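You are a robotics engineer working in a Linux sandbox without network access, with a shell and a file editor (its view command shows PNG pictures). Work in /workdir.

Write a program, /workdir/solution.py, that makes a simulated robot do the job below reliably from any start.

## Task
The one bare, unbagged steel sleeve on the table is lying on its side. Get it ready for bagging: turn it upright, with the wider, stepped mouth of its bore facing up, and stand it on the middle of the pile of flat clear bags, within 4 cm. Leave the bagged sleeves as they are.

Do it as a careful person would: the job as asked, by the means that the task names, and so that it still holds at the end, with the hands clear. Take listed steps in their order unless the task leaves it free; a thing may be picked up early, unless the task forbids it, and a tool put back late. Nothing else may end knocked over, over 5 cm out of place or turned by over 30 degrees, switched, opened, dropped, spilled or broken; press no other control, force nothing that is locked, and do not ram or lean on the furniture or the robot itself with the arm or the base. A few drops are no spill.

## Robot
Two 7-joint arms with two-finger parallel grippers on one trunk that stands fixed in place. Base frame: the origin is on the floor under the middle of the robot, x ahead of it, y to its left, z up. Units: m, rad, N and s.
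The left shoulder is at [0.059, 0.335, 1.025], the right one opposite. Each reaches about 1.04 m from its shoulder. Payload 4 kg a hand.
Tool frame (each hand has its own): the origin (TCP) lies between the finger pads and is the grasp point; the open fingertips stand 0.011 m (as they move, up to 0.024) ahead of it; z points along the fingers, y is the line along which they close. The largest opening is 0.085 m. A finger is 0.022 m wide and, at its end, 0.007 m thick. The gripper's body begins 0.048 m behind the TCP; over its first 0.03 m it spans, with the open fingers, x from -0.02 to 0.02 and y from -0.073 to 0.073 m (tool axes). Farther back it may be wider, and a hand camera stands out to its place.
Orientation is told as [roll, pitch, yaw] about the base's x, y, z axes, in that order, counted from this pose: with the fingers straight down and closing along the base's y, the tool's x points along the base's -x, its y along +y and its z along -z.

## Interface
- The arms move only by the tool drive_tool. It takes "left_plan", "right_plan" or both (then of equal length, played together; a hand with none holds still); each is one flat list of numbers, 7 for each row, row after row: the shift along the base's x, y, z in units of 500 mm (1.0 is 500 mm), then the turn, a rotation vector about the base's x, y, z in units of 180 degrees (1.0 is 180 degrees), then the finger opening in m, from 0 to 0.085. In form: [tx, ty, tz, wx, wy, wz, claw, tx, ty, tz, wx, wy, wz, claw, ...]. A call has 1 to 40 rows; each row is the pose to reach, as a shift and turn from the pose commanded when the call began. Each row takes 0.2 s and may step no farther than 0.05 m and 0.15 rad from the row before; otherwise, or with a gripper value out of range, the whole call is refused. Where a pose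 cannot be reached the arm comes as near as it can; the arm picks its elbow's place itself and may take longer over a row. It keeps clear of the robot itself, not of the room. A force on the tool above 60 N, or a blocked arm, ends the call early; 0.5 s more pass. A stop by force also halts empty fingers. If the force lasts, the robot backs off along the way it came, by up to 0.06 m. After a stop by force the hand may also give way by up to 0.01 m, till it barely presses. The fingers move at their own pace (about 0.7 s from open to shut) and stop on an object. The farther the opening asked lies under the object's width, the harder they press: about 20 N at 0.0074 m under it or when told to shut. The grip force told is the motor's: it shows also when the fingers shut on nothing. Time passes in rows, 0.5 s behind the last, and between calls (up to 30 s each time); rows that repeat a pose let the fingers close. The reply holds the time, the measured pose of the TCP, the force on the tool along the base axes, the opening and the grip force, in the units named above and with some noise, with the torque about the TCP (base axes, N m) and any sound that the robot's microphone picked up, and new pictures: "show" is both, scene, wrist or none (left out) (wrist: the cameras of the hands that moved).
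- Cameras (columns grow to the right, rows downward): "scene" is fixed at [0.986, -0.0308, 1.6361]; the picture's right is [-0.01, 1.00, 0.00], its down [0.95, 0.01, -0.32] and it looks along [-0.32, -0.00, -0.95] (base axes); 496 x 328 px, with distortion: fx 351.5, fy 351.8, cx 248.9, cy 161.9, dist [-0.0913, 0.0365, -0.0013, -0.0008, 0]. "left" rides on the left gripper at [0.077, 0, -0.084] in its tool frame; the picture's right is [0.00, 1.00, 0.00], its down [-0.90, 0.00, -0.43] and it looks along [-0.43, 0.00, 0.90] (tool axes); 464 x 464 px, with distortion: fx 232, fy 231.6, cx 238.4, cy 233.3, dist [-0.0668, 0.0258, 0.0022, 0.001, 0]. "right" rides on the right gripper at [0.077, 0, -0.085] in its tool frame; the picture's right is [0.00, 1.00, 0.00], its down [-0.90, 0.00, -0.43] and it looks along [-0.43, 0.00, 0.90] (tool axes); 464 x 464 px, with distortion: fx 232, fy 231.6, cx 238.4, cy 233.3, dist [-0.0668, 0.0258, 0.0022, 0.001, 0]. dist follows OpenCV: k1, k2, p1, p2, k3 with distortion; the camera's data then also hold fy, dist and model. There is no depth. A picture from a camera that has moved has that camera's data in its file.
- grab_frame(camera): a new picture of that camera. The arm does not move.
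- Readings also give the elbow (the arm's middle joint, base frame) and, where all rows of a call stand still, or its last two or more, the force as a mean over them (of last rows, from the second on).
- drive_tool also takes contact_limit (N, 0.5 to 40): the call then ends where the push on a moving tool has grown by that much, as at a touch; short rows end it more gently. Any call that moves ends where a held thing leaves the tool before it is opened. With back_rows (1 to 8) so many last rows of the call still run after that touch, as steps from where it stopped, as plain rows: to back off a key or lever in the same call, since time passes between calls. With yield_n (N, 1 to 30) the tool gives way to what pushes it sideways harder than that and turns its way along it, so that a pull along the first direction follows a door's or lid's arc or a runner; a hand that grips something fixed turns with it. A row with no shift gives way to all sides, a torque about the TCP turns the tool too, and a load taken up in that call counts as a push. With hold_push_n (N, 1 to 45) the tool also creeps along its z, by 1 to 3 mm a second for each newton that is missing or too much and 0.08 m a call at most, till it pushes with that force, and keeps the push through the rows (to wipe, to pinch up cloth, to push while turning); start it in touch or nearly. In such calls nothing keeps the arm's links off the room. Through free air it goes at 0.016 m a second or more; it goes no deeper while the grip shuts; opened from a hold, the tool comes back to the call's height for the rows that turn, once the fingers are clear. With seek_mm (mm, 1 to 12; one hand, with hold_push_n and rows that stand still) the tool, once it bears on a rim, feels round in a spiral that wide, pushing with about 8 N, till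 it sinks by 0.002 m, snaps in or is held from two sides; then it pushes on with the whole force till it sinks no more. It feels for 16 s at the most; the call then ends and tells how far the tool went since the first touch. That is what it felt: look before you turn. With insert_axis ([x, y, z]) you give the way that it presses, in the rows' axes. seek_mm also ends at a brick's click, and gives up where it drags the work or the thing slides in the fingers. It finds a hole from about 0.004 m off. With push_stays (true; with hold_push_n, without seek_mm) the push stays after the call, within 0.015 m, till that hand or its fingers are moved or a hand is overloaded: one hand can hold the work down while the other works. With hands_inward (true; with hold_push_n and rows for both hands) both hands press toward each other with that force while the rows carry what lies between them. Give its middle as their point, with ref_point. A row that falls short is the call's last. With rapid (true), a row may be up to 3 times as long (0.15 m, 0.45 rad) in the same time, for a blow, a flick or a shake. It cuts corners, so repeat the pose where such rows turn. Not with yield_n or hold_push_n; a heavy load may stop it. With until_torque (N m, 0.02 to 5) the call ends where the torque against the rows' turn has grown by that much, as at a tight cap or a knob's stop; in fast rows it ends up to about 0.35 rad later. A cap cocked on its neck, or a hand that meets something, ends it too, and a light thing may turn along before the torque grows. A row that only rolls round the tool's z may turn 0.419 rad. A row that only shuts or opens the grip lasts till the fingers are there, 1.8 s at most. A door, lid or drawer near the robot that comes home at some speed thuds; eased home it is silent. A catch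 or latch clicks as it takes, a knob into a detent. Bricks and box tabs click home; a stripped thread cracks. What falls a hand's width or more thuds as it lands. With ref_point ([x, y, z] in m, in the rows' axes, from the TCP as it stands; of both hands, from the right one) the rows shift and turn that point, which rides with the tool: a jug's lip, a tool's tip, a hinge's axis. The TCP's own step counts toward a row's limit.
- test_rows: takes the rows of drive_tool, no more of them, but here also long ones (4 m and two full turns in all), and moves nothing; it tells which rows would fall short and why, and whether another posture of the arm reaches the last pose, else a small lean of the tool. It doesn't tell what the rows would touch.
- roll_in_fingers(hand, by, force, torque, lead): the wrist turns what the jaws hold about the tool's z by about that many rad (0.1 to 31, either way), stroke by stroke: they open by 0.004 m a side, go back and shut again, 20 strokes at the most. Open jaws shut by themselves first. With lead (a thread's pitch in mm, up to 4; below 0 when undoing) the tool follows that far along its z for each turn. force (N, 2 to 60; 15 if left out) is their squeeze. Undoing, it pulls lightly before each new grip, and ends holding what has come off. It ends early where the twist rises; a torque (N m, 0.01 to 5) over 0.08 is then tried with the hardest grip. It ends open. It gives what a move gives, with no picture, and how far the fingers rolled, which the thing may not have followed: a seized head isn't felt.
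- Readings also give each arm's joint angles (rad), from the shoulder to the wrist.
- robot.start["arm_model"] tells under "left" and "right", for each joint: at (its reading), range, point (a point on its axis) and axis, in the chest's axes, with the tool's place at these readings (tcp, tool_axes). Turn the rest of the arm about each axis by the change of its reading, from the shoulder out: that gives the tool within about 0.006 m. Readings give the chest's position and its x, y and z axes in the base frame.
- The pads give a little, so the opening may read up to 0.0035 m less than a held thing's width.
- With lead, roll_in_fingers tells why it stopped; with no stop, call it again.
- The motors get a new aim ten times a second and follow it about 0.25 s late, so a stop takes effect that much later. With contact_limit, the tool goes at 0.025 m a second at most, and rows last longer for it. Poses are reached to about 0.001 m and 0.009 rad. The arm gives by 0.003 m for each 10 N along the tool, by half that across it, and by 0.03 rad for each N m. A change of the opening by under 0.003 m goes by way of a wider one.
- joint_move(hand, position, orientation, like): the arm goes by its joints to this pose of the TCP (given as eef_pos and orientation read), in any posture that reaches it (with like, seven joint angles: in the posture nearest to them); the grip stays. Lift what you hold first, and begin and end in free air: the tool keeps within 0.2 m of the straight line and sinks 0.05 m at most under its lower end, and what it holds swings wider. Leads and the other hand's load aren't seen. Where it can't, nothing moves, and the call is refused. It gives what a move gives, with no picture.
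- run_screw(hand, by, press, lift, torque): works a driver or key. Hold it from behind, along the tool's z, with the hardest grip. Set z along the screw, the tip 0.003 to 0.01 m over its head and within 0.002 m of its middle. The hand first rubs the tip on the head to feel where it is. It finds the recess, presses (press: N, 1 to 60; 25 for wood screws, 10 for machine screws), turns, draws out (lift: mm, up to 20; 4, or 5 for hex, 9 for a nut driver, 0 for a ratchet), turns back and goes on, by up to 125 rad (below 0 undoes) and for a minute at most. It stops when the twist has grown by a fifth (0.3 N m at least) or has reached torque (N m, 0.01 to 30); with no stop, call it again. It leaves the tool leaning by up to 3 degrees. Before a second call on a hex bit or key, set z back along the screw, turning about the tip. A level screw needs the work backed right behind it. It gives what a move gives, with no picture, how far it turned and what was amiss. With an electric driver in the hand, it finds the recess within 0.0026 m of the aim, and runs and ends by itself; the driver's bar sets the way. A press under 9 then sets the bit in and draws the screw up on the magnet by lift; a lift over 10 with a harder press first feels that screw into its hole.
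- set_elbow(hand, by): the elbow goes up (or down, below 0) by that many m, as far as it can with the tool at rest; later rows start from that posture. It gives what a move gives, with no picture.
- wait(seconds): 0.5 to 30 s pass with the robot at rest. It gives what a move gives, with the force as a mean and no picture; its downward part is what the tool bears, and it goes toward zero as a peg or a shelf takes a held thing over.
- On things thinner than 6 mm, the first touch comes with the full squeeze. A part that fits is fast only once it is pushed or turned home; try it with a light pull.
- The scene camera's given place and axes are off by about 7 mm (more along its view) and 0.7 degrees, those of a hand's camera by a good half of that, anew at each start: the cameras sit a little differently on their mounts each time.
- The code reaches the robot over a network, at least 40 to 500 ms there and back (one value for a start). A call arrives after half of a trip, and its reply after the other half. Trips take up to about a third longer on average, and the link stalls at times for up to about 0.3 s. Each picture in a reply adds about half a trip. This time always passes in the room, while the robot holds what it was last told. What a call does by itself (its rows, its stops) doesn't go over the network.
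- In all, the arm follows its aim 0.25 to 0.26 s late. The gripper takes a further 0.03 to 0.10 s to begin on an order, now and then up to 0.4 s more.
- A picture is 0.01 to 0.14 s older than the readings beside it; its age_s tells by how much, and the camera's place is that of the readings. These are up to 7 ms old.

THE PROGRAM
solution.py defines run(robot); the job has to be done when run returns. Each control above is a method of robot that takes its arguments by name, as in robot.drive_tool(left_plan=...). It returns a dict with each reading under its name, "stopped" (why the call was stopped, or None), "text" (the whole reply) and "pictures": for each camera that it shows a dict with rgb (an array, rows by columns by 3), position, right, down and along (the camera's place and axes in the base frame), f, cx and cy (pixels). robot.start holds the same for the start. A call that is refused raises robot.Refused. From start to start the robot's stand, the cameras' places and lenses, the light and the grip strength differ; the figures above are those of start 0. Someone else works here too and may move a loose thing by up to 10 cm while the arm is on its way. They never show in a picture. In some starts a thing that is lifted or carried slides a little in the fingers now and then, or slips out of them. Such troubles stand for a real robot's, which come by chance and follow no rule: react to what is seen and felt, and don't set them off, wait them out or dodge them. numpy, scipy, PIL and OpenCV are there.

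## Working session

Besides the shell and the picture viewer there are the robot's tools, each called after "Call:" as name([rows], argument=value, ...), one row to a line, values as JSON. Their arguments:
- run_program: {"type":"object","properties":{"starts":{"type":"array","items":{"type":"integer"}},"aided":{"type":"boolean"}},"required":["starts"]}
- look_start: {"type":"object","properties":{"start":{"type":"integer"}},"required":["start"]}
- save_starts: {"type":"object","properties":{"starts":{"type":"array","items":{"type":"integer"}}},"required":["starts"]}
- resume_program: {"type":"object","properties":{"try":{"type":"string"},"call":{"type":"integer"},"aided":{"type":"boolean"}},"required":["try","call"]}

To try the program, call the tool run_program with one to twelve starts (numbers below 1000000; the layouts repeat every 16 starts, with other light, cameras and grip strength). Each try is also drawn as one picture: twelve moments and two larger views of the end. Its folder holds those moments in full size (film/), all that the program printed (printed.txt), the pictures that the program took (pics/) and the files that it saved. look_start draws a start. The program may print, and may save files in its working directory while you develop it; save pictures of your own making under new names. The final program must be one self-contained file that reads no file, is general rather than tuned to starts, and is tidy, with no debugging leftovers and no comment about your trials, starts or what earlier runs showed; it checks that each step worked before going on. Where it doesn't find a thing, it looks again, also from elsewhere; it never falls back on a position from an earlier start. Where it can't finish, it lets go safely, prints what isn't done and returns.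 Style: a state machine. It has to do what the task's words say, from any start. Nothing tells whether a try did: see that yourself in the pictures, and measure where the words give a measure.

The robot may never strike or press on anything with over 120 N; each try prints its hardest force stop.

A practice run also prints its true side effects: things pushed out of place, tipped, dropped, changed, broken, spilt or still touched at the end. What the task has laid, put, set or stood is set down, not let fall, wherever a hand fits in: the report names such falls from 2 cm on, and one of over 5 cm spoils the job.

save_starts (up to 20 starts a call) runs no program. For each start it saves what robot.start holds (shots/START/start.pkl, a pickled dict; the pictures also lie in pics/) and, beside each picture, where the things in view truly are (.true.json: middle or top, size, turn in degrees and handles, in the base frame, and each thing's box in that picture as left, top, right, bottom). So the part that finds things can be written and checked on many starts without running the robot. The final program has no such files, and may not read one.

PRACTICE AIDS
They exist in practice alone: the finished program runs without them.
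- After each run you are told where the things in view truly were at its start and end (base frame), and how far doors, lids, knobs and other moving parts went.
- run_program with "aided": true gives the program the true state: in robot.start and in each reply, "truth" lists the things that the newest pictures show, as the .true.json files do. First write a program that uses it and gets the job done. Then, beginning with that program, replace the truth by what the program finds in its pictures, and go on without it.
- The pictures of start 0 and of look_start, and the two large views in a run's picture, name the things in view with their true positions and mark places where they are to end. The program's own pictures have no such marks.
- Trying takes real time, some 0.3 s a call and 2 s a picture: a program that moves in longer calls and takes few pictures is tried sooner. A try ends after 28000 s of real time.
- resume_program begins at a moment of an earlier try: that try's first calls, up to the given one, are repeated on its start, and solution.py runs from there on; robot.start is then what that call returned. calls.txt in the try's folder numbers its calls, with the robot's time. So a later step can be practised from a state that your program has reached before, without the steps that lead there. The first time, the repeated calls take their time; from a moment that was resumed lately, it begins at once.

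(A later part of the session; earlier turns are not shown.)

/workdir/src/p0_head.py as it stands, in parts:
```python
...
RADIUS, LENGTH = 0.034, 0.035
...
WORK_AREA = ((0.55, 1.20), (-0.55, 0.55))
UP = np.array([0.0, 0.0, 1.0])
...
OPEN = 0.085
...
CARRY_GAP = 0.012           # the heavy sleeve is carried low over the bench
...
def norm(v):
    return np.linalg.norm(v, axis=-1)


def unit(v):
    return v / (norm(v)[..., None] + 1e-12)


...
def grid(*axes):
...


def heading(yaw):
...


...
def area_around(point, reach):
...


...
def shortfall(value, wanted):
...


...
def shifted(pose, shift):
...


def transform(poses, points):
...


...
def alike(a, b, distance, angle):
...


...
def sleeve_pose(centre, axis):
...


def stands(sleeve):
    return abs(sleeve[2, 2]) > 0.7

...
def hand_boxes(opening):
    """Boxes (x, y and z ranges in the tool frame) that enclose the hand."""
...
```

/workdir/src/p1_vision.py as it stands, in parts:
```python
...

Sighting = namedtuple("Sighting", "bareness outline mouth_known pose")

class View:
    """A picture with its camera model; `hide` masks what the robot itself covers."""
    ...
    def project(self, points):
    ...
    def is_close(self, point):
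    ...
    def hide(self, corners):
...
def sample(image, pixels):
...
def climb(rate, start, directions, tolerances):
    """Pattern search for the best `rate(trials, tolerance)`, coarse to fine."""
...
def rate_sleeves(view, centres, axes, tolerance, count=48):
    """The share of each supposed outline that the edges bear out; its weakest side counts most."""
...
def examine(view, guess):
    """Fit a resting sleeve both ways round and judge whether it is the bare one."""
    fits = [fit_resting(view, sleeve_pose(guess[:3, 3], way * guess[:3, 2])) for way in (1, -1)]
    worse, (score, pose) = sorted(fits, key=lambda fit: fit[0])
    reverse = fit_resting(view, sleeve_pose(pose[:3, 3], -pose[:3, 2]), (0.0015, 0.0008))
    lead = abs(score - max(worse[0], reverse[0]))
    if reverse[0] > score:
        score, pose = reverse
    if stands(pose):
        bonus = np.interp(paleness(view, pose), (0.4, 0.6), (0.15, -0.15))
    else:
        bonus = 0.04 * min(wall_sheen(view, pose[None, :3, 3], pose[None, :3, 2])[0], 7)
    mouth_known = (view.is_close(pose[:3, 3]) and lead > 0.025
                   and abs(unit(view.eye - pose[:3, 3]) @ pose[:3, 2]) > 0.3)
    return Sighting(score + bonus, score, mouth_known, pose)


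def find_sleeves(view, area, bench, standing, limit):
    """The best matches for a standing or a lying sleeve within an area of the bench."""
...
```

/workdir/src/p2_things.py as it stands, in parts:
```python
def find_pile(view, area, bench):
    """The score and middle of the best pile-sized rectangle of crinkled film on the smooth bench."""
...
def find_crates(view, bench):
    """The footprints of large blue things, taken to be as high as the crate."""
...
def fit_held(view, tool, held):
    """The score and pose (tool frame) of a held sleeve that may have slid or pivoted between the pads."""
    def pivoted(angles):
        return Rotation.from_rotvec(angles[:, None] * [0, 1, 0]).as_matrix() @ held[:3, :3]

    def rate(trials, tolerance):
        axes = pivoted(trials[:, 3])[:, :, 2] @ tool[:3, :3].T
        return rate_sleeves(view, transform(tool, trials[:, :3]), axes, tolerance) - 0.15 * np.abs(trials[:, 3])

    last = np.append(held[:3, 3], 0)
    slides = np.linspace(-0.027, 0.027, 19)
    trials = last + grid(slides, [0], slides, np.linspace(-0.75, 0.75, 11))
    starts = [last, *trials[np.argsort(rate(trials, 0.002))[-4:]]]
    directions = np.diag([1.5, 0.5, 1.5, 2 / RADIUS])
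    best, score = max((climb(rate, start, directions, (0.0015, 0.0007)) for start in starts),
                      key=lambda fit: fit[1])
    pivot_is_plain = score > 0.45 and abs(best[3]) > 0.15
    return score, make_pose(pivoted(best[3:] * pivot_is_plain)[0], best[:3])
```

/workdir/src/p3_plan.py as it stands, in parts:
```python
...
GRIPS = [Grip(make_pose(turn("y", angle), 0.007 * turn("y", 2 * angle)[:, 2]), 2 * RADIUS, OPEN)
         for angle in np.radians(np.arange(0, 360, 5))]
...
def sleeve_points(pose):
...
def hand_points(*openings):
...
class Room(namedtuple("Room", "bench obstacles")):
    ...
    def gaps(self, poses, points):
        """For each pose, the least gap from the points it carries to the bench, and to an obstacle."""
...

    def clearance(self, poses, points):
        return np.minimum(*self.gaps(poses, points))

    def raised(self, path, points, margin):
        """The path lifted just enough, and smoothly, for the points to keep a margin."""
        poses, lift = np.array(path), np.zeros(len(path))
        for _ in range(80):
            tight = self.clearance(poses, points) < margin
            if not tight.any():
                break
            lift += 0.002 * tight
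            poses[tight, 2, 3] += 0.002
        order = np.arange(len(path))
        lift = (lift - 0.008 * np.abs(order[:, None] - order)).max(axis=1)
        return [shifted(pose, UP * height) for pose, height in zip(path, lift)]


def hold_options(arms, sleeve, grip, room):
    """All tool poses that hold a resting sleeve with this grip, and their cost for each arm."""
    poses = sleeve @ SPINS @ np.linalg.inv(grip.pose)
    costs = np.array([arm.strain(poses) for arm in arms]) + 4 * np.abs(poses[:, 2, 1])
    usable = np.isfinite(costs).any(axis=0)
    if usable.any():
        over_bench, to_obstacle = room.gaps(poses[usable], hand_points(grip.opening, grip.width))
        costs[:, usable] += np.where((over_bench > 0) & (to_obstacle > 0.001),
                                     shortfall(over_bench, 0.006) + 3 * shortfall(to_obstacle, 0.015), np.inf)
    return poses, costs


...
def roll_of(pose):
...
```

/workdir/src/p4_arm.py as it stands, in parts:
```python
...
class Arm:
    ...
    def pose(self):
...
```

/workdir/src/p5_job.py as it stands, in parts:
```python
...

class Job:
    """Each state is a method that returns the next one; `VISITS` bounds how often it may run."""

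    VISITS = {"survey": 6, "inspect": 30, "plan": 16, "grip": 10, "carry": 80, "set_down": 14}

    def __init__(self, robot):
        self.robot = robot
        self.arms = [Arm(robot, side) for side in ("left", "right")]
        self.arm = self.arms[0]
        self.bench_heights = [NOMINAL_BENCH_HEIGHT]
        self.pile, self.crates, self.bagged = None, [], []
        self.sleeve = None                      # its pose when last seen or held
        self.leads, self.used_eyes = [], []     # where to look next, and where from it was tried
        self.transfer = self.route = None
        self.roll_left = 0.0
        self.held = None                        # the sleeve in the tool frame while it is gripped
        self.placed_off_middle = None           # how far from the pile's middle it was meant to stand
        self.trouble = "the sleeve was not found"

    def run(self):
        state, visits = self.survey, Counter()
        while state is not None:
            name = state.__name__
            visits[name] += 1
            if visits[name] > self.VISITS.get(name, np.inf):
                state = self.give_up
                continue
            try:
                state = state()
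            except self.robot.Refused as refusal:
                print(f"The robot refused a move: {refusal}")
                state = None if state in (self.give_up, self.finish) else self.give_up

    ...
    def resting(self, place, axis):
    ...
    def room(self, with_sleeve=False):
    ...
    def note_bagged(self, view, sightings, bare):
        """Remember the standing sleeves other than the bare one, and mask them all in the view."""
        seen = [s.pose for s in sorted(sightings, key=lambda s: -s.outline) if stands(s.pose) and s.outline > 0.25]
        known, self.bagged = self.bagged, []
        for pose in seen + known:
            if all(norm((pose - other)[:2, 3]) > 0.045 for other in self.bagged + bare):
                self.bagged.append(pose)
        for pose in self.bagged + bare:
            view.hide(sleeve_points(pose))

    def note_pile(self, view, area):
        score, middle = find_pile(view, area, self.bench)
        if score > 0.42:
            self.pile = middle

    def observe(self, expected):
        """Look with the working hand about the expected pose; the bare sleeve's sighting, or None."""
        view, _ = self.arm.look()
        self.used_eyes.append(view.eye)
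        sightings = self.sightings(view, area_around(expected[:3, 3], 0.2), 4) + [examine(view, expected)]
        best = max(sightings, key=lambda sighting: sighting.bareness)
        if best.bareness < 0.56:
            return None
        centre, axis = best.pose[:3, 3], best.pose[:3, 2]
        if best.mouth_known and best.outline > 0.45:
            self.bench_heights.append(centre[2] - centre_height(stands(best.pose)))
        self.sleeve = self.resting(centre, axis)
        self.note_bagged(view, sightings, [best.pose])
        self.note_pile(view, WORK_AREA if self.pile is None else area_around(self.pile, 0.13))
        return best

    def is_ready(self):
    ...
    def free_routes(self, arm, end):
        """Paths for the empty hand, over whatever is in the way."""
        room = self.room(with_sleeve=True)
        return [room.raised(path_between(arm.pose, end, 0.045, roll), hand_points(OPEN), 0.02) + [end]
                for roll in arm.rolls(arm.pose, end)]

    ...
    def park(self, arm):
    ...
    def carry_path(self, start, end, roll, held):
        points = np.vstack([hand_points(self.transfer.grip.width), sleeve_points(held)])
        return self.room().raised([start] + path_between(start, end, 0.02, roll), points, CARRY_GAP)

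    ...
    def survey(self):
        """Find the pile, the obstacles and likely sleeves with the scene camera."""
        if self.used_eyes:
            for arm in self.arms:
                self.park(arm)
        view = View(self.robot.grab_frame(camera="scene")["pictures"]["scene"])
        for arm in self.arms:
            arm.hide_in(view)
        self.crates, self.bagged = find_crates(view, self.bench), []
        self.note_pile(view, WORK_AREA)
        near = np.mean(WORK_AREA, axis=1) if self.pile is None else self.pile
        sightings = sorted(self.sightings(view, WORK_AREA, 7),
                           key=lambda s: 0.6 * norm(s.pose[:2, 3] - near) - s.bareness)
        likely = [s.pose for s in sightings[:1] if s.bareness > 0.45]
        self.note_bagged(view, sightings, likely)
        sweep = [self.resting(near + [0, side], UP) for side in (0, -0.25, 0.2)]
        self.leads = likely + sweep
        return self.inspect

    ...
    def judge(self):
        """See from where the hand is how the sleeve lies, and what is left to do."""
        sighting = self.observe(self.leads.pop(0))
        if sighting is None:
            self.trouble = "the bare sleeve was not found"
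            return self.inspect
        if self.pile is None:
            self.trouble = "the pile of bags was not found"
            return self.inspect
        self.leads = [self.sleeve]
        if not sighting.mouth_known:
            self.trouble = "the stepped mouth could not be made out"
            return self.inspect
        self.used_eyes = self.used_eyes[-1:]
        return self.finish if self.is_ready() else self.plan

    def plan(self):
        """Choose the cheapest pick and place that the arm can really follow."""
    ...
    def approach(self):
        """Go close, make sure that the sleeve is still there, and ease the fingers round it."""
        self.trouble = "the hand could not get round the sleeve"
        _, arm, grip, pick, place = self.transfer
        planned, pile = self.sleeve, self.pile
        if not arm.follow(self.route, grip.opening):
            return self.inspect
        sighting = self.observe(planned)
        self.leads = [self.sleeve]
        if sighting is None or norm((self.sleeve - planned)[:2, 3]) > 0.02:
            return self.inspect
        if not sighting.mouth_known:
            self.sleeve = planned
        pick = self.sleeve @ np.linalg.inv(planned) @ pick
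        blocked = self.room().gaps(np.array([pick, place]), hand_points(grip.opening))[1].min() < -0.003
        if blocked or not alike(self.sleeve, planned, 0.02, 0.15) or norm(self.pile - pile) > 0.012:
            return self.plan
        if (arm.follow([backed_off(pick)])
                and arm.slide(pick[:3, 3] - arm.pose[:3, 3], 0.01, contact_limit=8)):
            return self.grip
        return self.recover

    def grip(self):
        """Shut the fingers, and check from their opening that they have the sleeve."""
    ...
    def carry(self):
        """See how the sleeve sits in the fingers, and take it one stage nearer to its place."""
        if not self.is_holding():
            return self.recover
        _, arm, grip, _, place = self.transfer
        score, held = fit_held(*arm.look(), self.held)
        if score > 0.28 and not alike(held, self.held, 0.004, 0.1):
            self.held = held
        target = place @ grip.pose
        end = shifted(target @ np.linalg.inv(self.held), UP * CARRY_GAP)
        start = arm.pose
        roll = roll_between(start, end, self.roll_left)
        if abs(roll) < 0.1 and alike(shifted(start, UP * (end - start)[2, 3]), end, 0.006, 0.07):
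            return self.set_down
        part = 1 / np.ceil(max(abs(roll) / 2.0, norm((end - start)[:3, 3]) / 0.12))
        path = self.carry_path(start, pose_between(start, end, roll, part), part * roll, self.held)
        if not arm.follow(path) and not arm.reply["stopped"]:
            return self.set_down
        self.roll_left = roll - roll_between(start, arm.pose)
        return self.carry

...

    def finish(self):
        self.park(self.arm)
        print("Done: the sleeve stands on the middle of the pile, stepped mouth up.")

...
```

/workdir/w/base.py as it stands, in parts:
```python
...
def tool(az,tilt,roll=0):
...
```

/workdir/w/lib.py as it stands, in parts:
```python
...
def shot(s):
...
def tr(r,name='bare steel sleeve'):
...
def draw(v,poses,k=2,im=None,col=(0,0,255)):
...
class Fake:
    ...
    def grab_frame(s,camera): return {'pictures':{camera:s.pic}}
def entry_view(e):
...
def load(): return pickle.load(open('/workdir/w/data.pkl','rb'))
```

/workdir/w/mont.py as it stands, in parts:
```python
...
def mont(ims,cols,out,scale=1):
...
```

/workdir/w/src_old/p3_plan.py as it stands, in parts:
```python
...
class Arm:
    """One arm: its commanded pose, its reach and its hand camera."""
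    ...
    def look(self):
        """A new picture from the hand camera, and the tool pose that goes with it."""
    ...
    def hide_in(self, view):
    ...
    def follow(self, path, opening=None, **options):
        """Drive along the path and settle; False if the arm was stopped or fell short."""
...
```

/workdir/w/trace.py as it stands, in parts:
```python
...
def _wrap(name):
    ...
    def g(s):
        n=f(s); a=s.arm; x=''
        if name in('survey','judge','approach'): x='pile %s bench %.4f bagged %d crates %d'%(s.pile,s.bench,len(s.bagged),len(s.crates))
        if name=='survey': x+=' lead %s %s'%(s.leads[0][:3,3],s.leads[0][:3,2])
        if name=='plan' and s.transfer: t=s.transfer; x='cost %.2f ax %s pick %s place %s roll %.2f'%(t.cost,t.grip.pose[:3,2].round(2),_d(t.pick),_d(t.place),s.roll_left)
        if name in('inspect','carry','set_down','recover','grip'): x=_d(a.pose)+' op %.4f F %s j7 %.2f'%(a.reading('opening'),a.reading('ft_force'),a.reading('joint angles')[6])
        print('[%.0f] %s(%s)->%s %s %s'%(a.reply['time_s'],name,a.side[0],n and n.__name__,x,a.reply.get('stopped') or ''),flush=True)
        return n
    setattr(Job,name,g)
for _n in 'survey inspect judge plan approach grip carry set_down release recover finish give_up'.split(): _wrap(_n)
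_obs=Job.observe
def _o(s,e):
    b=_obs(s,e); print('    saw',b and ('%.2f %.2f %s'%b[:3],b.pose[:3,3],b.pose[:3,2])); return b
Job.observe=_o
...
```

View /workdir/w/m.png

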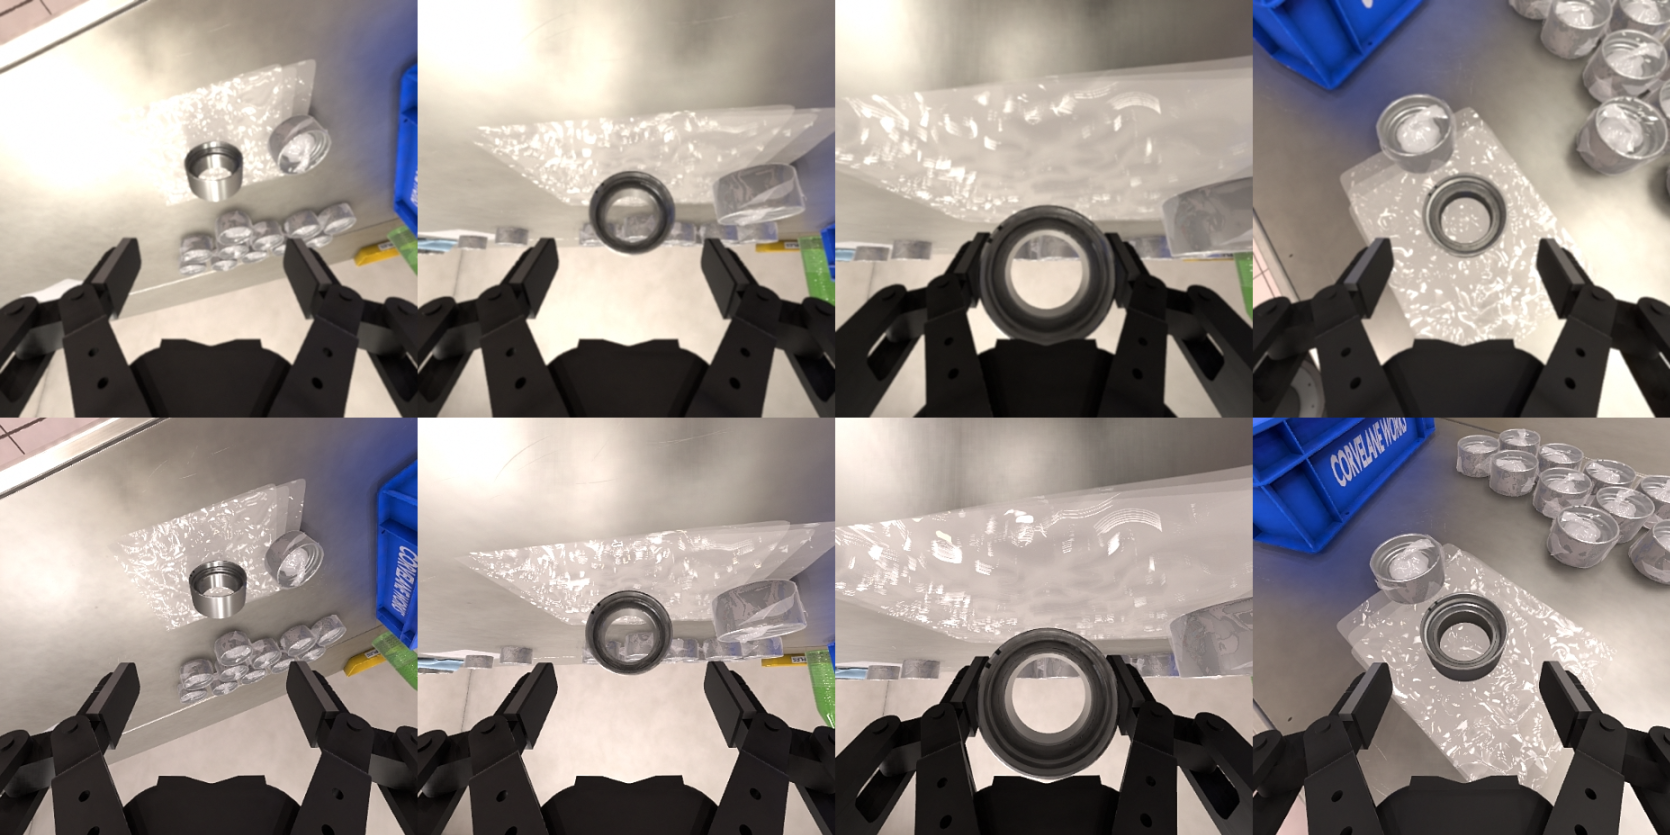

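```bash
cd /workdir && python3 w/mont.py 4 1 $(ls runs/008_start102/pics/*.png | tail -n 6| sed -n '3,5p') ; tail -n 9 runs/008_start102/out.txt | cut -c1-170; ls runs/008_start102/film
```

```text
    held 0.56 [ 5.9  0.5 -4.5] 0.0
[46] carry(r)->set_down [0.866 0.027 0.832] a/t/r [ 38.  54. 142.] op 0.0676 F [-0.2, 0.0, -3.3] j7 -0.40 
[52] set_down(r)->set_down [0.864 0.027 0.8  ] a/t/r [ 38.  54. 142.] op 0.0676 F [-0.2, 0.3, -0.8] j7 -0.45 
[54] set_down(r)->release [0.864 0.026 0.793] a/t/r [ 38.  54. 142.] op 0.0676 F [-0.3, 0.1, -0.5] j7 -0.45 stopped in row 8 (right hand): the force on the tool changed b
[58] release(r)->judge  
    saw ('0.92 0.77 True', array([0.863, 0.025, 0.785]), array([0., 0., 1.]))
[58] judge(r)->finish pile [0.875 0.027] bench 0.7677 bagged 9 crates 2 
Done: the sleeve stands on the middle of the pile, stepped mouth up.
[69] finish(r)->None  
00_0s.png
01_0s.png
02_10s.png
03_16s.png
04_21s.png
05_28s.png
06_40s.png
07_46s.png
08_51s.png
09_56s.png
10_65s.png
11_69s.png
```

View /workdir/w/m.png

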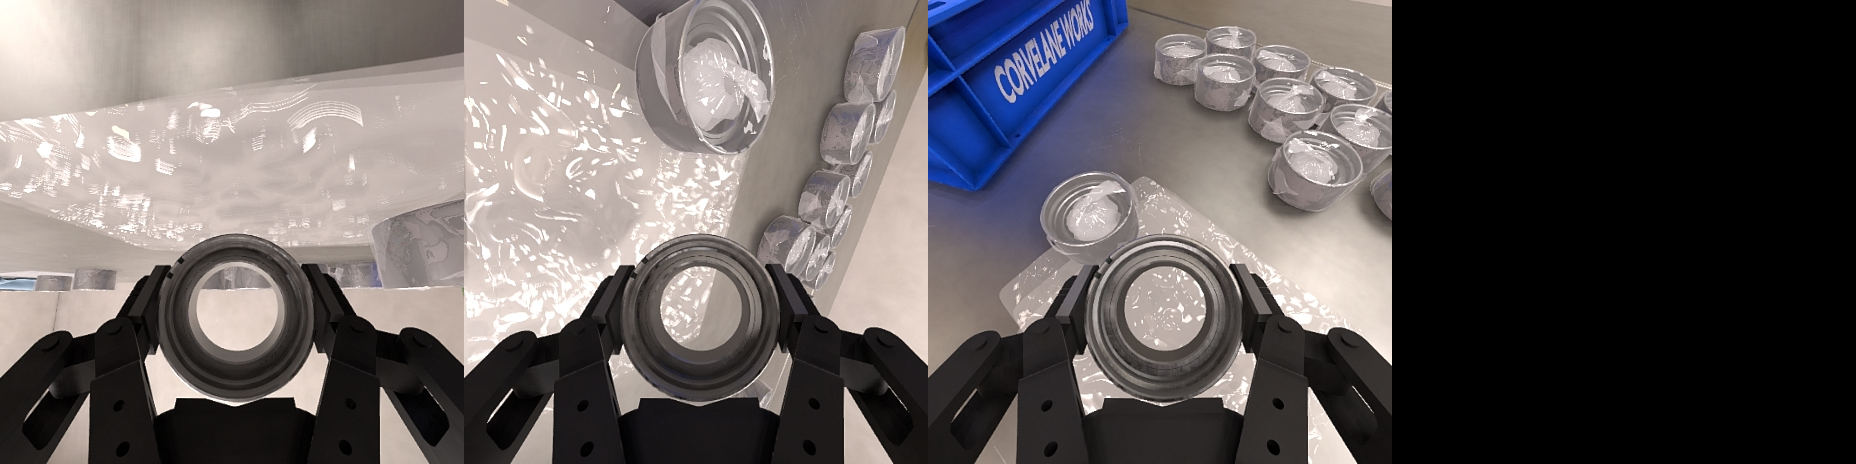

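```bash
cd /workdir/w && export OMP_NUM_THREADS=1 && cat > t1.py <<'EOF'
from lib import *
L=pickle.load(open('../runs/008_start102/log.pkl','rb'))
g=[G for G in GRIPS if norm(G.pose[:3,2]-[0.64,0,-0.77])<0.01][0].pose
ims=[]
for k in (2,3,4):
    e=L[k];v=entry_view(e);v.rgb=np.clip((v.rgb/255)**0.6*255,0,255)
    s,P=fit_held(v,e['tool'],g)
    for Q in (g,P):
        W=e['tool']@Q
        print(k,rate_sleeves(v,W[None,:3,3],W[None,:3,2],0.0007),(Q-g)[:3,3])
        ims.append(draw(v,[W],3)[660:1240,420:1000])
mont(ims[0::2]+ims[1::2],3,'m.png')
EOF
python3 t1.py
```

```text
2 [0.567] [0. 0. 0.]
2 [0.621] [-0.002 -0.     0.002]
3 [0.488] [0. 0. 0.]
3 [0.588] [-0.019 -0.     0.02 ]
4 [0.623] [0. 0. 0.]
4 [0.638] [-0.002  0.     0.001]
```

View /workdir/w/m.png

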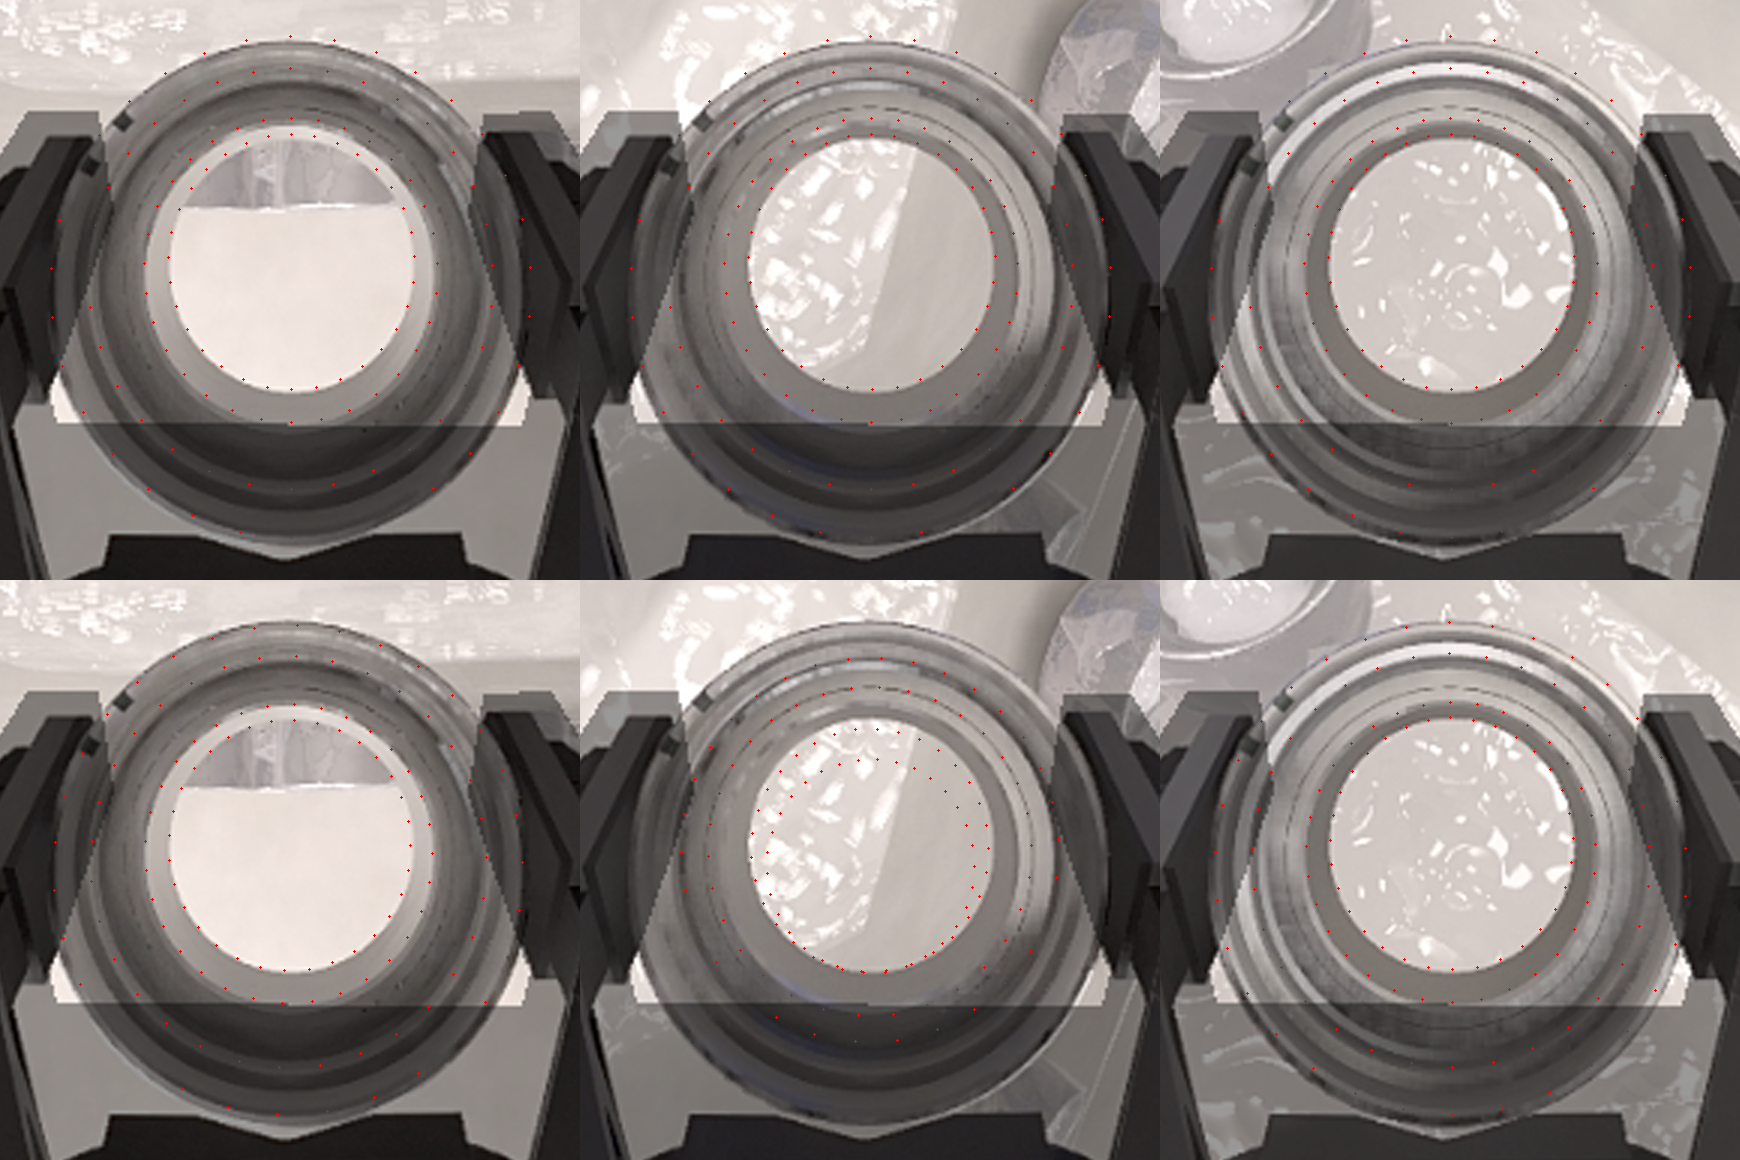

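```bash
cd /workdir/w && export OMP_NUM_THREADS=1 && cat > he2.py <<'EOF'
import lib
from lib import *
from multiprocessing import Pool
cv2.setNumThreads(1)
D=[e for e in load() if e['tag']=='held']
for s,ax in((100,[.707,0,-.707]),(101,[.643,0,-.766]),(102,[.643,0,-.766])):
    L=pickle.load(open(f'../runs/008_start{s}/log.pkl','rb'));G=[G for G in GRIPS if norm(G.pose[:3,2]-ax)<0.01][0]
    for k in(2,3,4): D.append(dict(L[k],name=f'{s}_{k}',grip=tuple(G)))
slid={'n11_4':[14.2,0,8.7],'n11_6':[12,0,11],'r16_3':[13.4,0,14.3],'r19_2':[13.5,0,8.7],'r21_11':[-16.5,0,9],'r17_20':[-13.8,0,13.8]}
base=lib.INNER_CIRCLES
def work(a):
    i,mode,extra=a;e=D[i];v=entry_view(e);g=e['grip'][0];lib.INNER_CIRCLES=base+extra
    if mode>0: v.clear[:]=1
    if mode==2:
        for b in hand_boxes(e['grip'][1])[-4:]: v.hide(transform(e['tool'],grid(*b)*[0.6,1,1]))
    T=shifted(g,np.array(slid.get(e['name'],[0,0,0]))*1e-3);tool=e['tool']
    def rate(t,tol): return rate_sleeves(v,transform(tool,t[:,:3]),(Rotation.from_rotvec(t[:,3:]*[0,1,0]).as_matrix()@g[:3,2])@tool[:3,:3].T,tol)-0.15*abs(t[:,3])
    last=np.append(T[:3,3],0);sl=np.linspace(-.027,.027,19);tr_=last+grid(sl,[0],sl,np.linspace(-.6,.6,9));dirs=np.diag([1.5,.5,1.5,2/RADIUS])
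    b,s=climb(rate,last,dirs,(.0015,.0007))
    tr_=tr_[norm(tr_[:,:3]-b[:3])>0.009]
    al=[climb(rate,x,dirs,(.0015,.0007)) for x in tr_[np.argsort(rate(tr_,.002))[-8:]]]
    x=max([q[1] for q in al if norm(q[0][:3]-b[:3])>0.007]+[0])
    return unit(v.eye-(tool@g)[:3,3])@(tool@g)[:3,2],e['grip'][1],s,s-x,norm(b[:3]-last[:3])*1e3,abs(np.degrees(b[3]))
for extra in((),((0.0305,0.0045),)):
  for mode in(0,1,2):
    R=np.array(Pool(2).map(work,[(i,mode,extra) for i in range(len(D))]))
    for nm,m in(('mouth',R[:,0]>.8),('back',R[:,0]<-.8),('edge',(abs(R[:,0])<.8)&(R[:,1]>.05)),('face',R[:,1]<.05)):
        r=R[m];print(len(extra),mode,nm,'score',np.percentile(r[:,2],[0,50]),'lead',np.percentile(r[:,3],[0,10,50]),'err',np.percentile(r[:,4],[50,100]).round(1),'ang',np.percentile(r[:,5],[50,100]).round(1))
EOF
time python3 he2.py
```

```text
0 0 mouth score [0.448 0.663] lead [-0.047  0.055  0.141] err [1.5 3.5] ang [0.8 6.1]
0 0 back score [0.531 0.617] lead [0.238 0.244 0.27 ] err [3. 4.] ang [0.9 1.8]
0 0 edge score [0.189 0.3  ] lead [-0.034  0.011  0.1  ] err [3.1 7.2] ang [0.9 8. ]
0 0 face score [0.438 0.52 ] lead [0.184 0.198 0.24 ] err [1.3 5.7] ang [0. 0.]
0 1 mouth score [0.582 0.85 ] lead [0.146 0.192 0.289] err [1.3 3.2] ang [0.8 2.5]
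0 1 back score [0.794 0.824] lead [0.443 0.447 0.466] err [3.2 3.5] ang [1.2 2.5]
0 1 edge score [0.609 0.657] lead [0.088 0.149 0.279] err [ 2.9 14.6] ang [ 0.8 13.2]
0 1 face score [0.569 0.67 ] lead [0.064 0.082 0.206] err [1.3 4.6] ang [0. 0.]
0 2 mouth score [0.578 0.748] lead [0.025 0.128 0.18 ] err [1.4 2.9] ang [0.8 3.4]
0 2 back score [0.745 0.768] lead [0.358 0.363 0.385] err [3.2 3.3] ang [1.3 2.5]
0 2 edge score [0.225 0.363] lead [-0.004  0.009  0.085] err [2.8 6.5] ang [ 0.8 12.3]
0 2 face score [0.473 0.54 ] lead [0.098 0.136 0.244] err [1.4 5.2] ang [0. 0.]
1 0 mouth score [0.465 0.664] lead [-0.098 -0.028  0.131] err [ 1.5 11.7] ang [1.  6.1]
1 0 back score [0.531 0.606] lead [0.242 0.246 0.259] err [3. 4.] ang [1.3 1.8]
1 0 edge score [0.189 0.3  ] lead [-0.034  0.001  0.087] err [3.1 7.2] ang [0.9 8. ]
1 0 face score [0.438 0.52 ] lead [0.184 0.198 0.24 ] err [1.3 5.7] ang [0. 0.]
1 1 mouth score [0.657 0.847] lead [0.104 0.166 0.293] err [1.2 3.2] ang [0.8 2.5]
1 1 back score [0.785 0.792] lead [0.386 0.396 0.435] err [2.6 3.2] ang [1.2 1.4]
1 1 edge score [0.609 0.656] lead [0.088 0.149 0.279] err [ 2.9 14.6] ang [ 0.8 13.2]
1 1 face score [0.569 0.67 ] lead [0.064 0.082 0.206] err [1.3 4.6] ang [0. 0.]
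1 2 mouth score [0.626 0.759] lead [0.043 0.095 0.19 ] err [1.4 3.5] ang [0.8 2.5]
1 2 back score [0.745 0.746] lead [0.326 0.335 0.372] err [2.7 3.3] ang [0.9 1.8]
1 2 edge score [0.225 0.363] lead [-0.004  0.009  0.083] err [2.8 6.5] ang [ 0.8 12.3]
1 2 face score [0.473 0.54 ] lead [0.098 0.136 0.244] err [1.4 5.2] ang [0. 0.]
real	2m8.948s
user	3m47.865s
sys	0m12.010s
```

```bash
cd /workdir && python3 - <<'EOF'
def sub(f,*pairs):
    s=open(f).read()
    for a,b in pairs:
        assert s.count(a)==1,(f,a,s.count(a)); s=s.replace(a,b)
    open(f,'w').write(s)
open('w/sub.py','w').write('''def sub(f,*pairs):
    f='/workdir/'+f; s=open(f).read()
    for a,b in pairs:
        assert s.count(a)==1,(f,a,s.count(a)); s=s.replace(a,b)
    open(f,'w').write(s)
''')
sub('src/p2_things.py',
("""        return rate_sleeves(view, transform(tool, trials[:, :3]), axes, tolerance) - 0.15 * np.abs(trials[:, 3])

""","""        change = 2 * norm(trials[:, :3] - held[:3, 3]) + 0.15 * np.abs(trials[:, 3])
        return rate_sleeves(view, transform(tool, trials[:, :3]), axes, tolerance) - change

    view.clear[:] = 1       # a held sleeve is in front of most of the hand
"""),
("score > 0.45 and abs(best[3]) > 0.15","score > 0.65 and abs(best[3]) > 0.12"))
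sub('src/p1_vision.py',
("""    if stands(pose):
        bonus""","""    end_on = abs(unit(view.eye - pose[:3, 3]) @ pose[:3, 2])
    if stands(pose) or end_on > 0.8:
        bonus"""),
("""    mouth_known = (view.is_close(pose[:3, 3]) and lead > 0.025
                   and abs(unit(view.eye - pose[:3, 3]) @ pose[:3, 2]) > 0.3)
    return Sighting(score + bonus, score, mouth_known, pose)""","""    exact = view.is_close(pose[:3, 3]) and end_on > 0.3
    return Sighting(score + bonus, score, exact, exact and lead > 0.025, pose)"""),
('"bareness outline mouth_known pose"','"bareness outline exact mouth_known pose"'))
sub('src/p3_plan.py',
("""    def clearance(self, poses, points):
        return np.minimum(*self.gaps(poses, points))

    def raised(self, path, points, margin):
        \"\"\"The path lifted just enough, and smoothly, for the points to keep a margin.\"\"\"""",
"""    def raised(self, path, points, bench_margin, obstacle_margin):
        \"\"\"The path lifted just enough, and smoothly, for the points to keep their margins.\"\"\""""),
("""            tight = self.clearance(poses, points) < margin
""","""            over_bench, to_obstacle = self.gaps(poses, points)
            tight = (over_bench < bench_margin) | (to_obstacle < obstacle_margin)
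"""),
("""        over_bench, to_obstacle = room.gaps(poses[usable], hand_points(grip.opening, grip.width))
        costs[:, usable] += np.where((over_bench > 0) & (to_obstacle > 0.001),
                                     shortfall(over_bench, 0.006) + 3 * shortfall(to_obstacle, 0.015), np.inf)
""","""        hand = hand_points(grip.opening, grip.width)
        over_bench, to_obstacle = room.gaps(poses[usable], hand)
        under_body = transform(poses[usable], hand[hand[:, 2] < -0.08])[..., 2].min(axis=1) - room.bench
        tightness = shortfall(over_bench, 0.006) + 2 * shortfall(under_body, 0.03) + 3 * shortfall(to_obstacle, 0.015)
        costs[:, usable] += np.where((over_bench > 0) & (to_obstacle > 0.001), tightness, np.inf)
"""))
sub('src/p5_job.py',
("hand_points(OPEN), 0.02) + [end]","hand_points(OPEN), 0.02, 0.02) + [end]"),
("points, CARRY_GAP)","points, CARRY_GAP, 0.005)"),
("""    def note_pile(self, view, area):
        score, middle = find_pile(view, area, self.bench)
        if score > 0.42:
            self.pile = middle

""","""    def locate_pile(self, view):
        \"\"\"Search the whole view for the pile; True if it is somewhere else than was thought.\"\"\"
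        score, middle = find_pile(view, WORK_AREA, self.bench)
        if score < 0.42 or (self.pile is not None and norm(middle - self.pile) < 0.035):
            return False
        self.pile, self.pile_score = middle, 0.0
        return True

    def refine_pile(self, view):
        score, middle = find_pile(view, area_around(self.pile, 0.025), self.bench)
        if score > max(self.pile_score, 0.25):
            self.pile, self.pile_score = middle, score

    def overview(self):
        view = View(self.robot.grab_frame(camera="scene")["pictures"]["scene"])
        for arm in self.arms:
            arm.hide_in(view)
        return view

"""),
("        self.pile, self.crates, self.bagged = None, [], []\n","        self.pile, self.pile_score = None, 0.0\n        self.crates, self.bagged = [], []\n"),
("""        view = View(self.robot.grab_frame(camera="scene")["pictures"]["scene"])
        for arm in self.arms:
            arm.hide_in(view)
        self.crates, self.bagged = find_crates(view, self.bench), []
        self.note_pile(view, WORK_AREA)
""","""        view = self.overview()
        self.crates, self.bagged = find_crates(view, self.bench), []
        self.locate_pile(view)
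"""),
("""    def observe(self, expected):
        \"\"\"Look with the working hand about the expected pose; the bare sleeve's sighting, or None.\"\"\"
        view, _ = self.arm.look()
""","""    def observe(self, view, expected):
        \"\"\"Search a hand's view about the expected pose; the bare sleeve's sighting, or None.\"\"\"
"""),
("        self.note_pile(view, WORK_AREA if self.pile is None else area_around(self.pile, 0.13))\n",""),
("""        sighting = self.observe(self.leads.pop(0))
        if sighting is None:
            self.trouble = "the bare sleeve was not found"
            return self.inspect
        if self.pile is None:
            self.trouble = "the pile of bags was not found"
            return self.inspect
""","""        view, _ = self.arm.look()
        sighting = self.observe(view, self.leads.pop(0))
        if self.pile is None and not self.locate_pile(view):
            self.trouble = "the pile of bags was not found"
            return self.inspect
        if sighting is None:
            self.trouble = "the bare sleeve was not found"
            return self.inspect
        self.refine_pile(view)
"""),
("return self.finish if self.is_ready() else self.plan","return self.confirm if self.is_ready() else self.plan"),
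("""        planned, pile = self.sleeve, self.pile
        if not arm.follow(self.route, grip.opening):
            return self.inspect
        sighting = self.observe(planned)
        self.leads = [self.sleeve]
        if sighting is None or norm((self.sleeve - planned)[:2, 3]) > 0.02:
            return self.inspect
        if not sighting.mouth_known:
            self.sleeve = planned
        pick = self.sleeve @ np.linalg.inv(planned) @ pick
        blocked = self.room().gaps(np.array([pick, place]), hand_points(grip.opening))[1].min() < -0.003
        if blocked or not alike(self.sleeve, planned, 0.02, 0.15) or norm(self.pile - pile) > 0.012:
            return self.plan
""","""        planned = self.sleeve
        if not arm.follow(self.route, grip.opening):
            return self.inspect
        sighting = self.observe(arm.look()[0], planned)
        self.leads = [self.sleeve]
        shift = (self.sleeve - planned)[:3, 3]
        if sighting is None or norm(shift) > 0.02 or abs(self.sleeve[:3, 2] @ planned[:3, 2]) < 0.98:
            return self.inspect
        self.sleeve, pick = (shifted(pose, shift * sighting.exact) for pose in (planned, pick))
        if self.room().gaps(np.array([pick, place]), hand_points(grip.opening))[1].min() < -0.003:
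            return self.plan
"""),
("""    def finish(self):
        self.park(self.arm)
""","""    def confirm(self):
        \"\"\"Take the hand away, and see that the pile and the sleeve are still where they were.\"\"\"
        self.park(self.arm)
        view = self.overview()
        standing = find_sleeves(view, area_around(self.sleeve[:3, 3], 0.03), self.bench, True, 2)
        in_place = any(sighting.outline > 0.25 for sighting in standing)
        hidden = sample(view.clear, view.project(sleeve_points(self.sleeve)[None])).mean() < 0.9
        return self.finish if not self.locate_pile(view) and (in_place or hidden) else self.inspect

    def finish(self):
"""),
("state in (self.give_up, self.finish)","state == self.give_up"),
('"set_down": 14}','"set_down": 14, "confirm": 4}'))
sub('w/trace.py',("def _o(s,e):\n    b=_obs(s,e)","def _o(s,v,e):\n    b=_obs(s,v,e)"),("'%.2f %.2f %s'%b[:3]","'%.2f %.2f %s %s'%b[:4]"),("recover finish","recover confirm finish"),("x='pile %s bench %.4f bagged %d crates %d'%(s.pile,","x='pile %s %.2f bench %.4f bagged %d crates %d'%(s.pile,s.pile_score,"))
EOF
cd w && export OMP_NUM_THREADS=1 && cat > pe3.py <<'EOF'
from lib import *
from multiprocessing import Pool
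cv2.setNumThreads(1)
D=[e for e in load() if e['tag'] in('view','back')]
def work(i):
    e=D[i];v=entry_view(e);c=e['pile'];rng=np.random.default_rng(i)
    v.hide(sleeve_points(e['S'])); v.hide(sleeve_points(sleeve_pose(c+[0.019,0.08,0.019],UP)))
    s,p=find_pile(v,area_around(c[:2]+[0,-0.013]+rng.normal(0,0.008,2),0.025),0.767)
    return [s,*(p-c[:2] if p is not None else np.ones(2))]
R=np.array(Pool(2).map(work,range(len(D))))
for tag in('view','back'):
  for lo,hi in((0,.2),(.2,.25),(.25,.3),(.3,.35),(.35,.42),(.42,1)):
    r=R[[e['tag']==tag for e in D]]; g=r[(r[:,0]>lo)&(r[:,0]<=hi)]
    if len(g): print(tag,lo,len(g),'x',np.percentile(g[:,1],[0,50,100]),'y',np.percentile(g[:,2],[0,50,100]))
EOF
python3 pe3.py; cat > sim.py <<'EOF'
from lib import *
rng=np.random.default_rng(0)
d=lambda P:(np.degrees([np.arctan2(P[1,2],P[0,2]),np.arccos(-P[2,2]),roll_of(P)]).round())
Arm.can_follow=lambda s,p:True
Job.work_with=lambda s,a:None
for s in range(3):
    st=shot(s);j=Job(Fake(st));c=np.array(tr(st)['centre']);g=c+[0.004,0.029,-0.034]
    for k in range(4):
        j.sleeve=j.resting(c,heading(np.radians(167.)));j.pile=g[:2]+[0,-0.011]+rng.normal(0,0.004,2);j.bagged=[j.resting(g[:2]+o,UP) for o in([0.019,0.08],[0.179,-0.041])]
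        t0=time.process_time();j.plan();t=j.transfer;t0=time.process_time()-t0
        p=j.carry_path(t.pick,t.place,j.roll_left,t.grip.pose)
        print(s,(j.pile-g[:2]).round(3),t.arm.side,round(t.cost,2),d(t.pick),d(t.place),((t.place@t.grip.pose)[:2,3]-g[:2]).round(3),round(j.roll_left,1),[int(1e3*(sleeve_points(q@t.grip.pose)[:,2].min()-j.bench)) for q in p[::3]],round(t0,1))
EOF
python3 sim.py
```

```text
view 0 1 x [-0.001 -0.001 -0.001] y [-0.017 -0.017 -0.017]
view 0.2 2 x [-0.008 -0.007 -0.006] y [-0.009 -0.008 -0.006]
view 0.25 3 x [-0.029 -0.007  0.001] y [-0.013 -0.011  0.003]
view 0.3 5 x [-0.005  0.     0.003] y [-0.019 -0.01  -0.006]
view 0.35 8 x [-0.007  0.001  0.005] y [-0.015 -0.011 -0.009]
view 0.42 48 x [-0.008 -0.001  0.006] y [-0.018 -0.01  -0.005]
back 0 3 x [-0.007 -0.005  0.018] y [-0.041 -0.019 -0.015]
back 0.2 6 x [-0.029 -0.     0.008] y [-0.038 -0.018  0.004]
back 0.25 2 x [-0.005  0.     0.005] y [-0.031 -0.02  -0.009]
back 0.3 3 x [-0.014  0.001  0.008] y [-0.014 -0.013 -0.011]
back 0.35 16 x [-0.036  0.     0.004] y [-0.04  -0.011 -0.006]
back 0.42 25 x [-0.009  0.001  0.006] y [-0.015 -0.01  -0.008]
0 [ 0.001 -0.012] right 1.47 [-6. 45. 16.] [ 45.  45. 135.] [ 0.001 -0.012] 2.1 [12, 14, 20, 22, 21, 18, 19, 16, 14, 12] 1.3
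0 [ 0.003 -0.011] right 1.5 [-6. 45. 16.] [ 45.  45. 135.] [ 0.003 -0.011] 2.1 [12, 14, 20, 22, 21, 18, 19, 16, 14, 12] 1.3
0 [-0.002 -0.01 ] right 1.45 [-6. 45. 16.] [ 45.  45. 135.] [-0.002 -0.01 ] 2.1 [12, 14, 20, 22, 21, 18, 19, 16, 14, 12] 1.3
0 [ 0.005 -0.007] right 1.79 [-6. 45. 16.] [ 45.  45. 135.] [ 0.005 -0.007] 2.1 [12, 14, 20, 22, 21, 18, 19, 16, 14, 12] 1.2
1 [-0.003 -0.016] left 1.14 [-13.  35.  13.] [ 22.  55. 158.] [-0.003 -0.016] -3.8 [12, 13, 13, 16, 19, 23, 24, 23, 21, 22, 20, 18, 14, 14, 13] 1.3
1 [-0.002 -0.011] left 1.73 [-13.  35.  13.] [ 30.  55. 150.] [-0.002 -0.011] -3.9 [12, 13, 13, 16, 19, 21, 23, 22, 22, 22, 20, 19, 17, 14, 13, 12] 1.3
1 [-0.009 -0.012] left 0.98 [-13.  35.  13.] [ 30.  55. 150.] [-0.009 -0.012] -3.9 [12, 13, 13, 16, 19, 21, 23, 22, 22, 22, 20, 19, 17, 14, 13, 12] 1.4
1 [-0.005 -0.014] left 1.16 [-13.  35.  13.] [ 30.  55. 150.] [-0.005 -0.014] -3.9 [12, 13, 13, 16, 19, 21, 23, 22, 22, 22, 20, 19, 17, 14, 13, 12] 1.4
2 [-0.002 -0.012] right 0.75 [-13.  35.  13.] [ 45.  55. 135.] [-0.002 -0.012] 2.1 [12, 13, 15, 21, 21, 20, 20, 18, 15, 13, 13] 1.7
2 [ 0.002 -0.007] right 0.75 [-13.  35.  13.] [ 52.  55. 128.] [ 0.002 -0.007] 2.0 [12, 13, 15, 21, 21, 20, 20, 18, 15, 13, 13] 1.7
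2 [-0.001 -0.006] right 0.75 [-13.  35.  13.] [ 52.  55. 128.] [-0.001 -0.006] 2.0 [12, 13, 15, 21, 21, 20, 20, 18, 15, 13, 13] 1.6
2 [-0.003 -0.01 ] right 0.75 [-13.  35.  13.] [ 45.  55. 135.] [-0.003 -0.01 ] 2.1 [12, 13, 15, 21, 21, 20, 20, 18, 15, 13, 13] 1.6
```

```bash
cd /workdir/w && python3 - <<'EOF'
from sub import sub
sub('src/p5_job.py',
("""        score, middle = find_pile(view, area_around(self.pile, 0.025), self.bench)
        if score > max(self.pile_score, 0.25):
            self.pile, self.pile_score = middle, score
""","""        \"\"\"Measure the pile from close by or, where glare hides it, by way of the sleeve.\"\"\"
        score, middle = find_pile(view, area_around(self.pile, 0.025), self.bench)
        if score > max(self.pile_score, PLAIN_PILE):
            self.pile, self.pile_score = middle, score
        elif self.sleeve_from_afar is not None and not self.pile_score:
            error = (self.sleeve - self.sleeve_from_afar)[:2, 3]
            self.pile = self.pile + error * (norm(error) < 0.025)
        self.sleeve_from_afar = None
"""),
("if score < 0.42 or","if score < PLAIN_PILE or"),
("        self.sleeve = None                      # its pose when last seen or held\n","        self.sleeve = None                      # its pose when last seen or held\n        self.sleeve_from_afar = None            # its pose as the scene camera has it\n"),
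("        self.leads = likely + sweep\n","        self.leads, self.sleeve_from_afar = likely + sweep, next(iter(likely), None)\n"),
("score > 0.28 and not alike","score > 0.5 and not alike"),
("best.bareness < 0.56","best.bareness < PLAIN_SLEEVE"),
("s.outline > 0.25]","s.outline > PLAIN_OUTLINE]"),("sighting.outline > 0.25","sighting.outline > PLAIN_OUTLINE"),
("class Job:","PLAIN_SLEEVE, PLAIN_OUTLINE, PLAIN_PILE = 0.56, 0.25, 0.42      # the least scores that are believed\n\n\nclass Job:"))
EOF
cd .. && cat src/p[0-9]_*.py w/trace.py > solution.py && python3 -B -c "import solution"
cat > w/sum.sh <<'EOF'
for d in /workdir/runs/$1_*; do echo "$(basename $d): $(grep -oE '^\[[0-9]+\] [a-z_]+\([lr]\)' $d/out.txt | sed -E 's/^\[[0-9]+\] //; s/\(([lr])\)/.\1/' | tr '\n' ' ' | sed -E 's/(survey|judge|carry|release|confirm|finish|set_down|approach|plan)\.[lr]/\1/g') cannot=$(grep -c cannot $d/out.txt)"; grep -E "short|SOUND|Not done|Error|refused|left the tool|saw None" $d/out.txt | cut -c1-220; grep held $d/out.txt | tr -d '[]' | awk '$1=="held" && ($3*$3+$5*$5>25 || $6!=0 || $2<0.6)'; done
EOF
```

```text
(no output)
```

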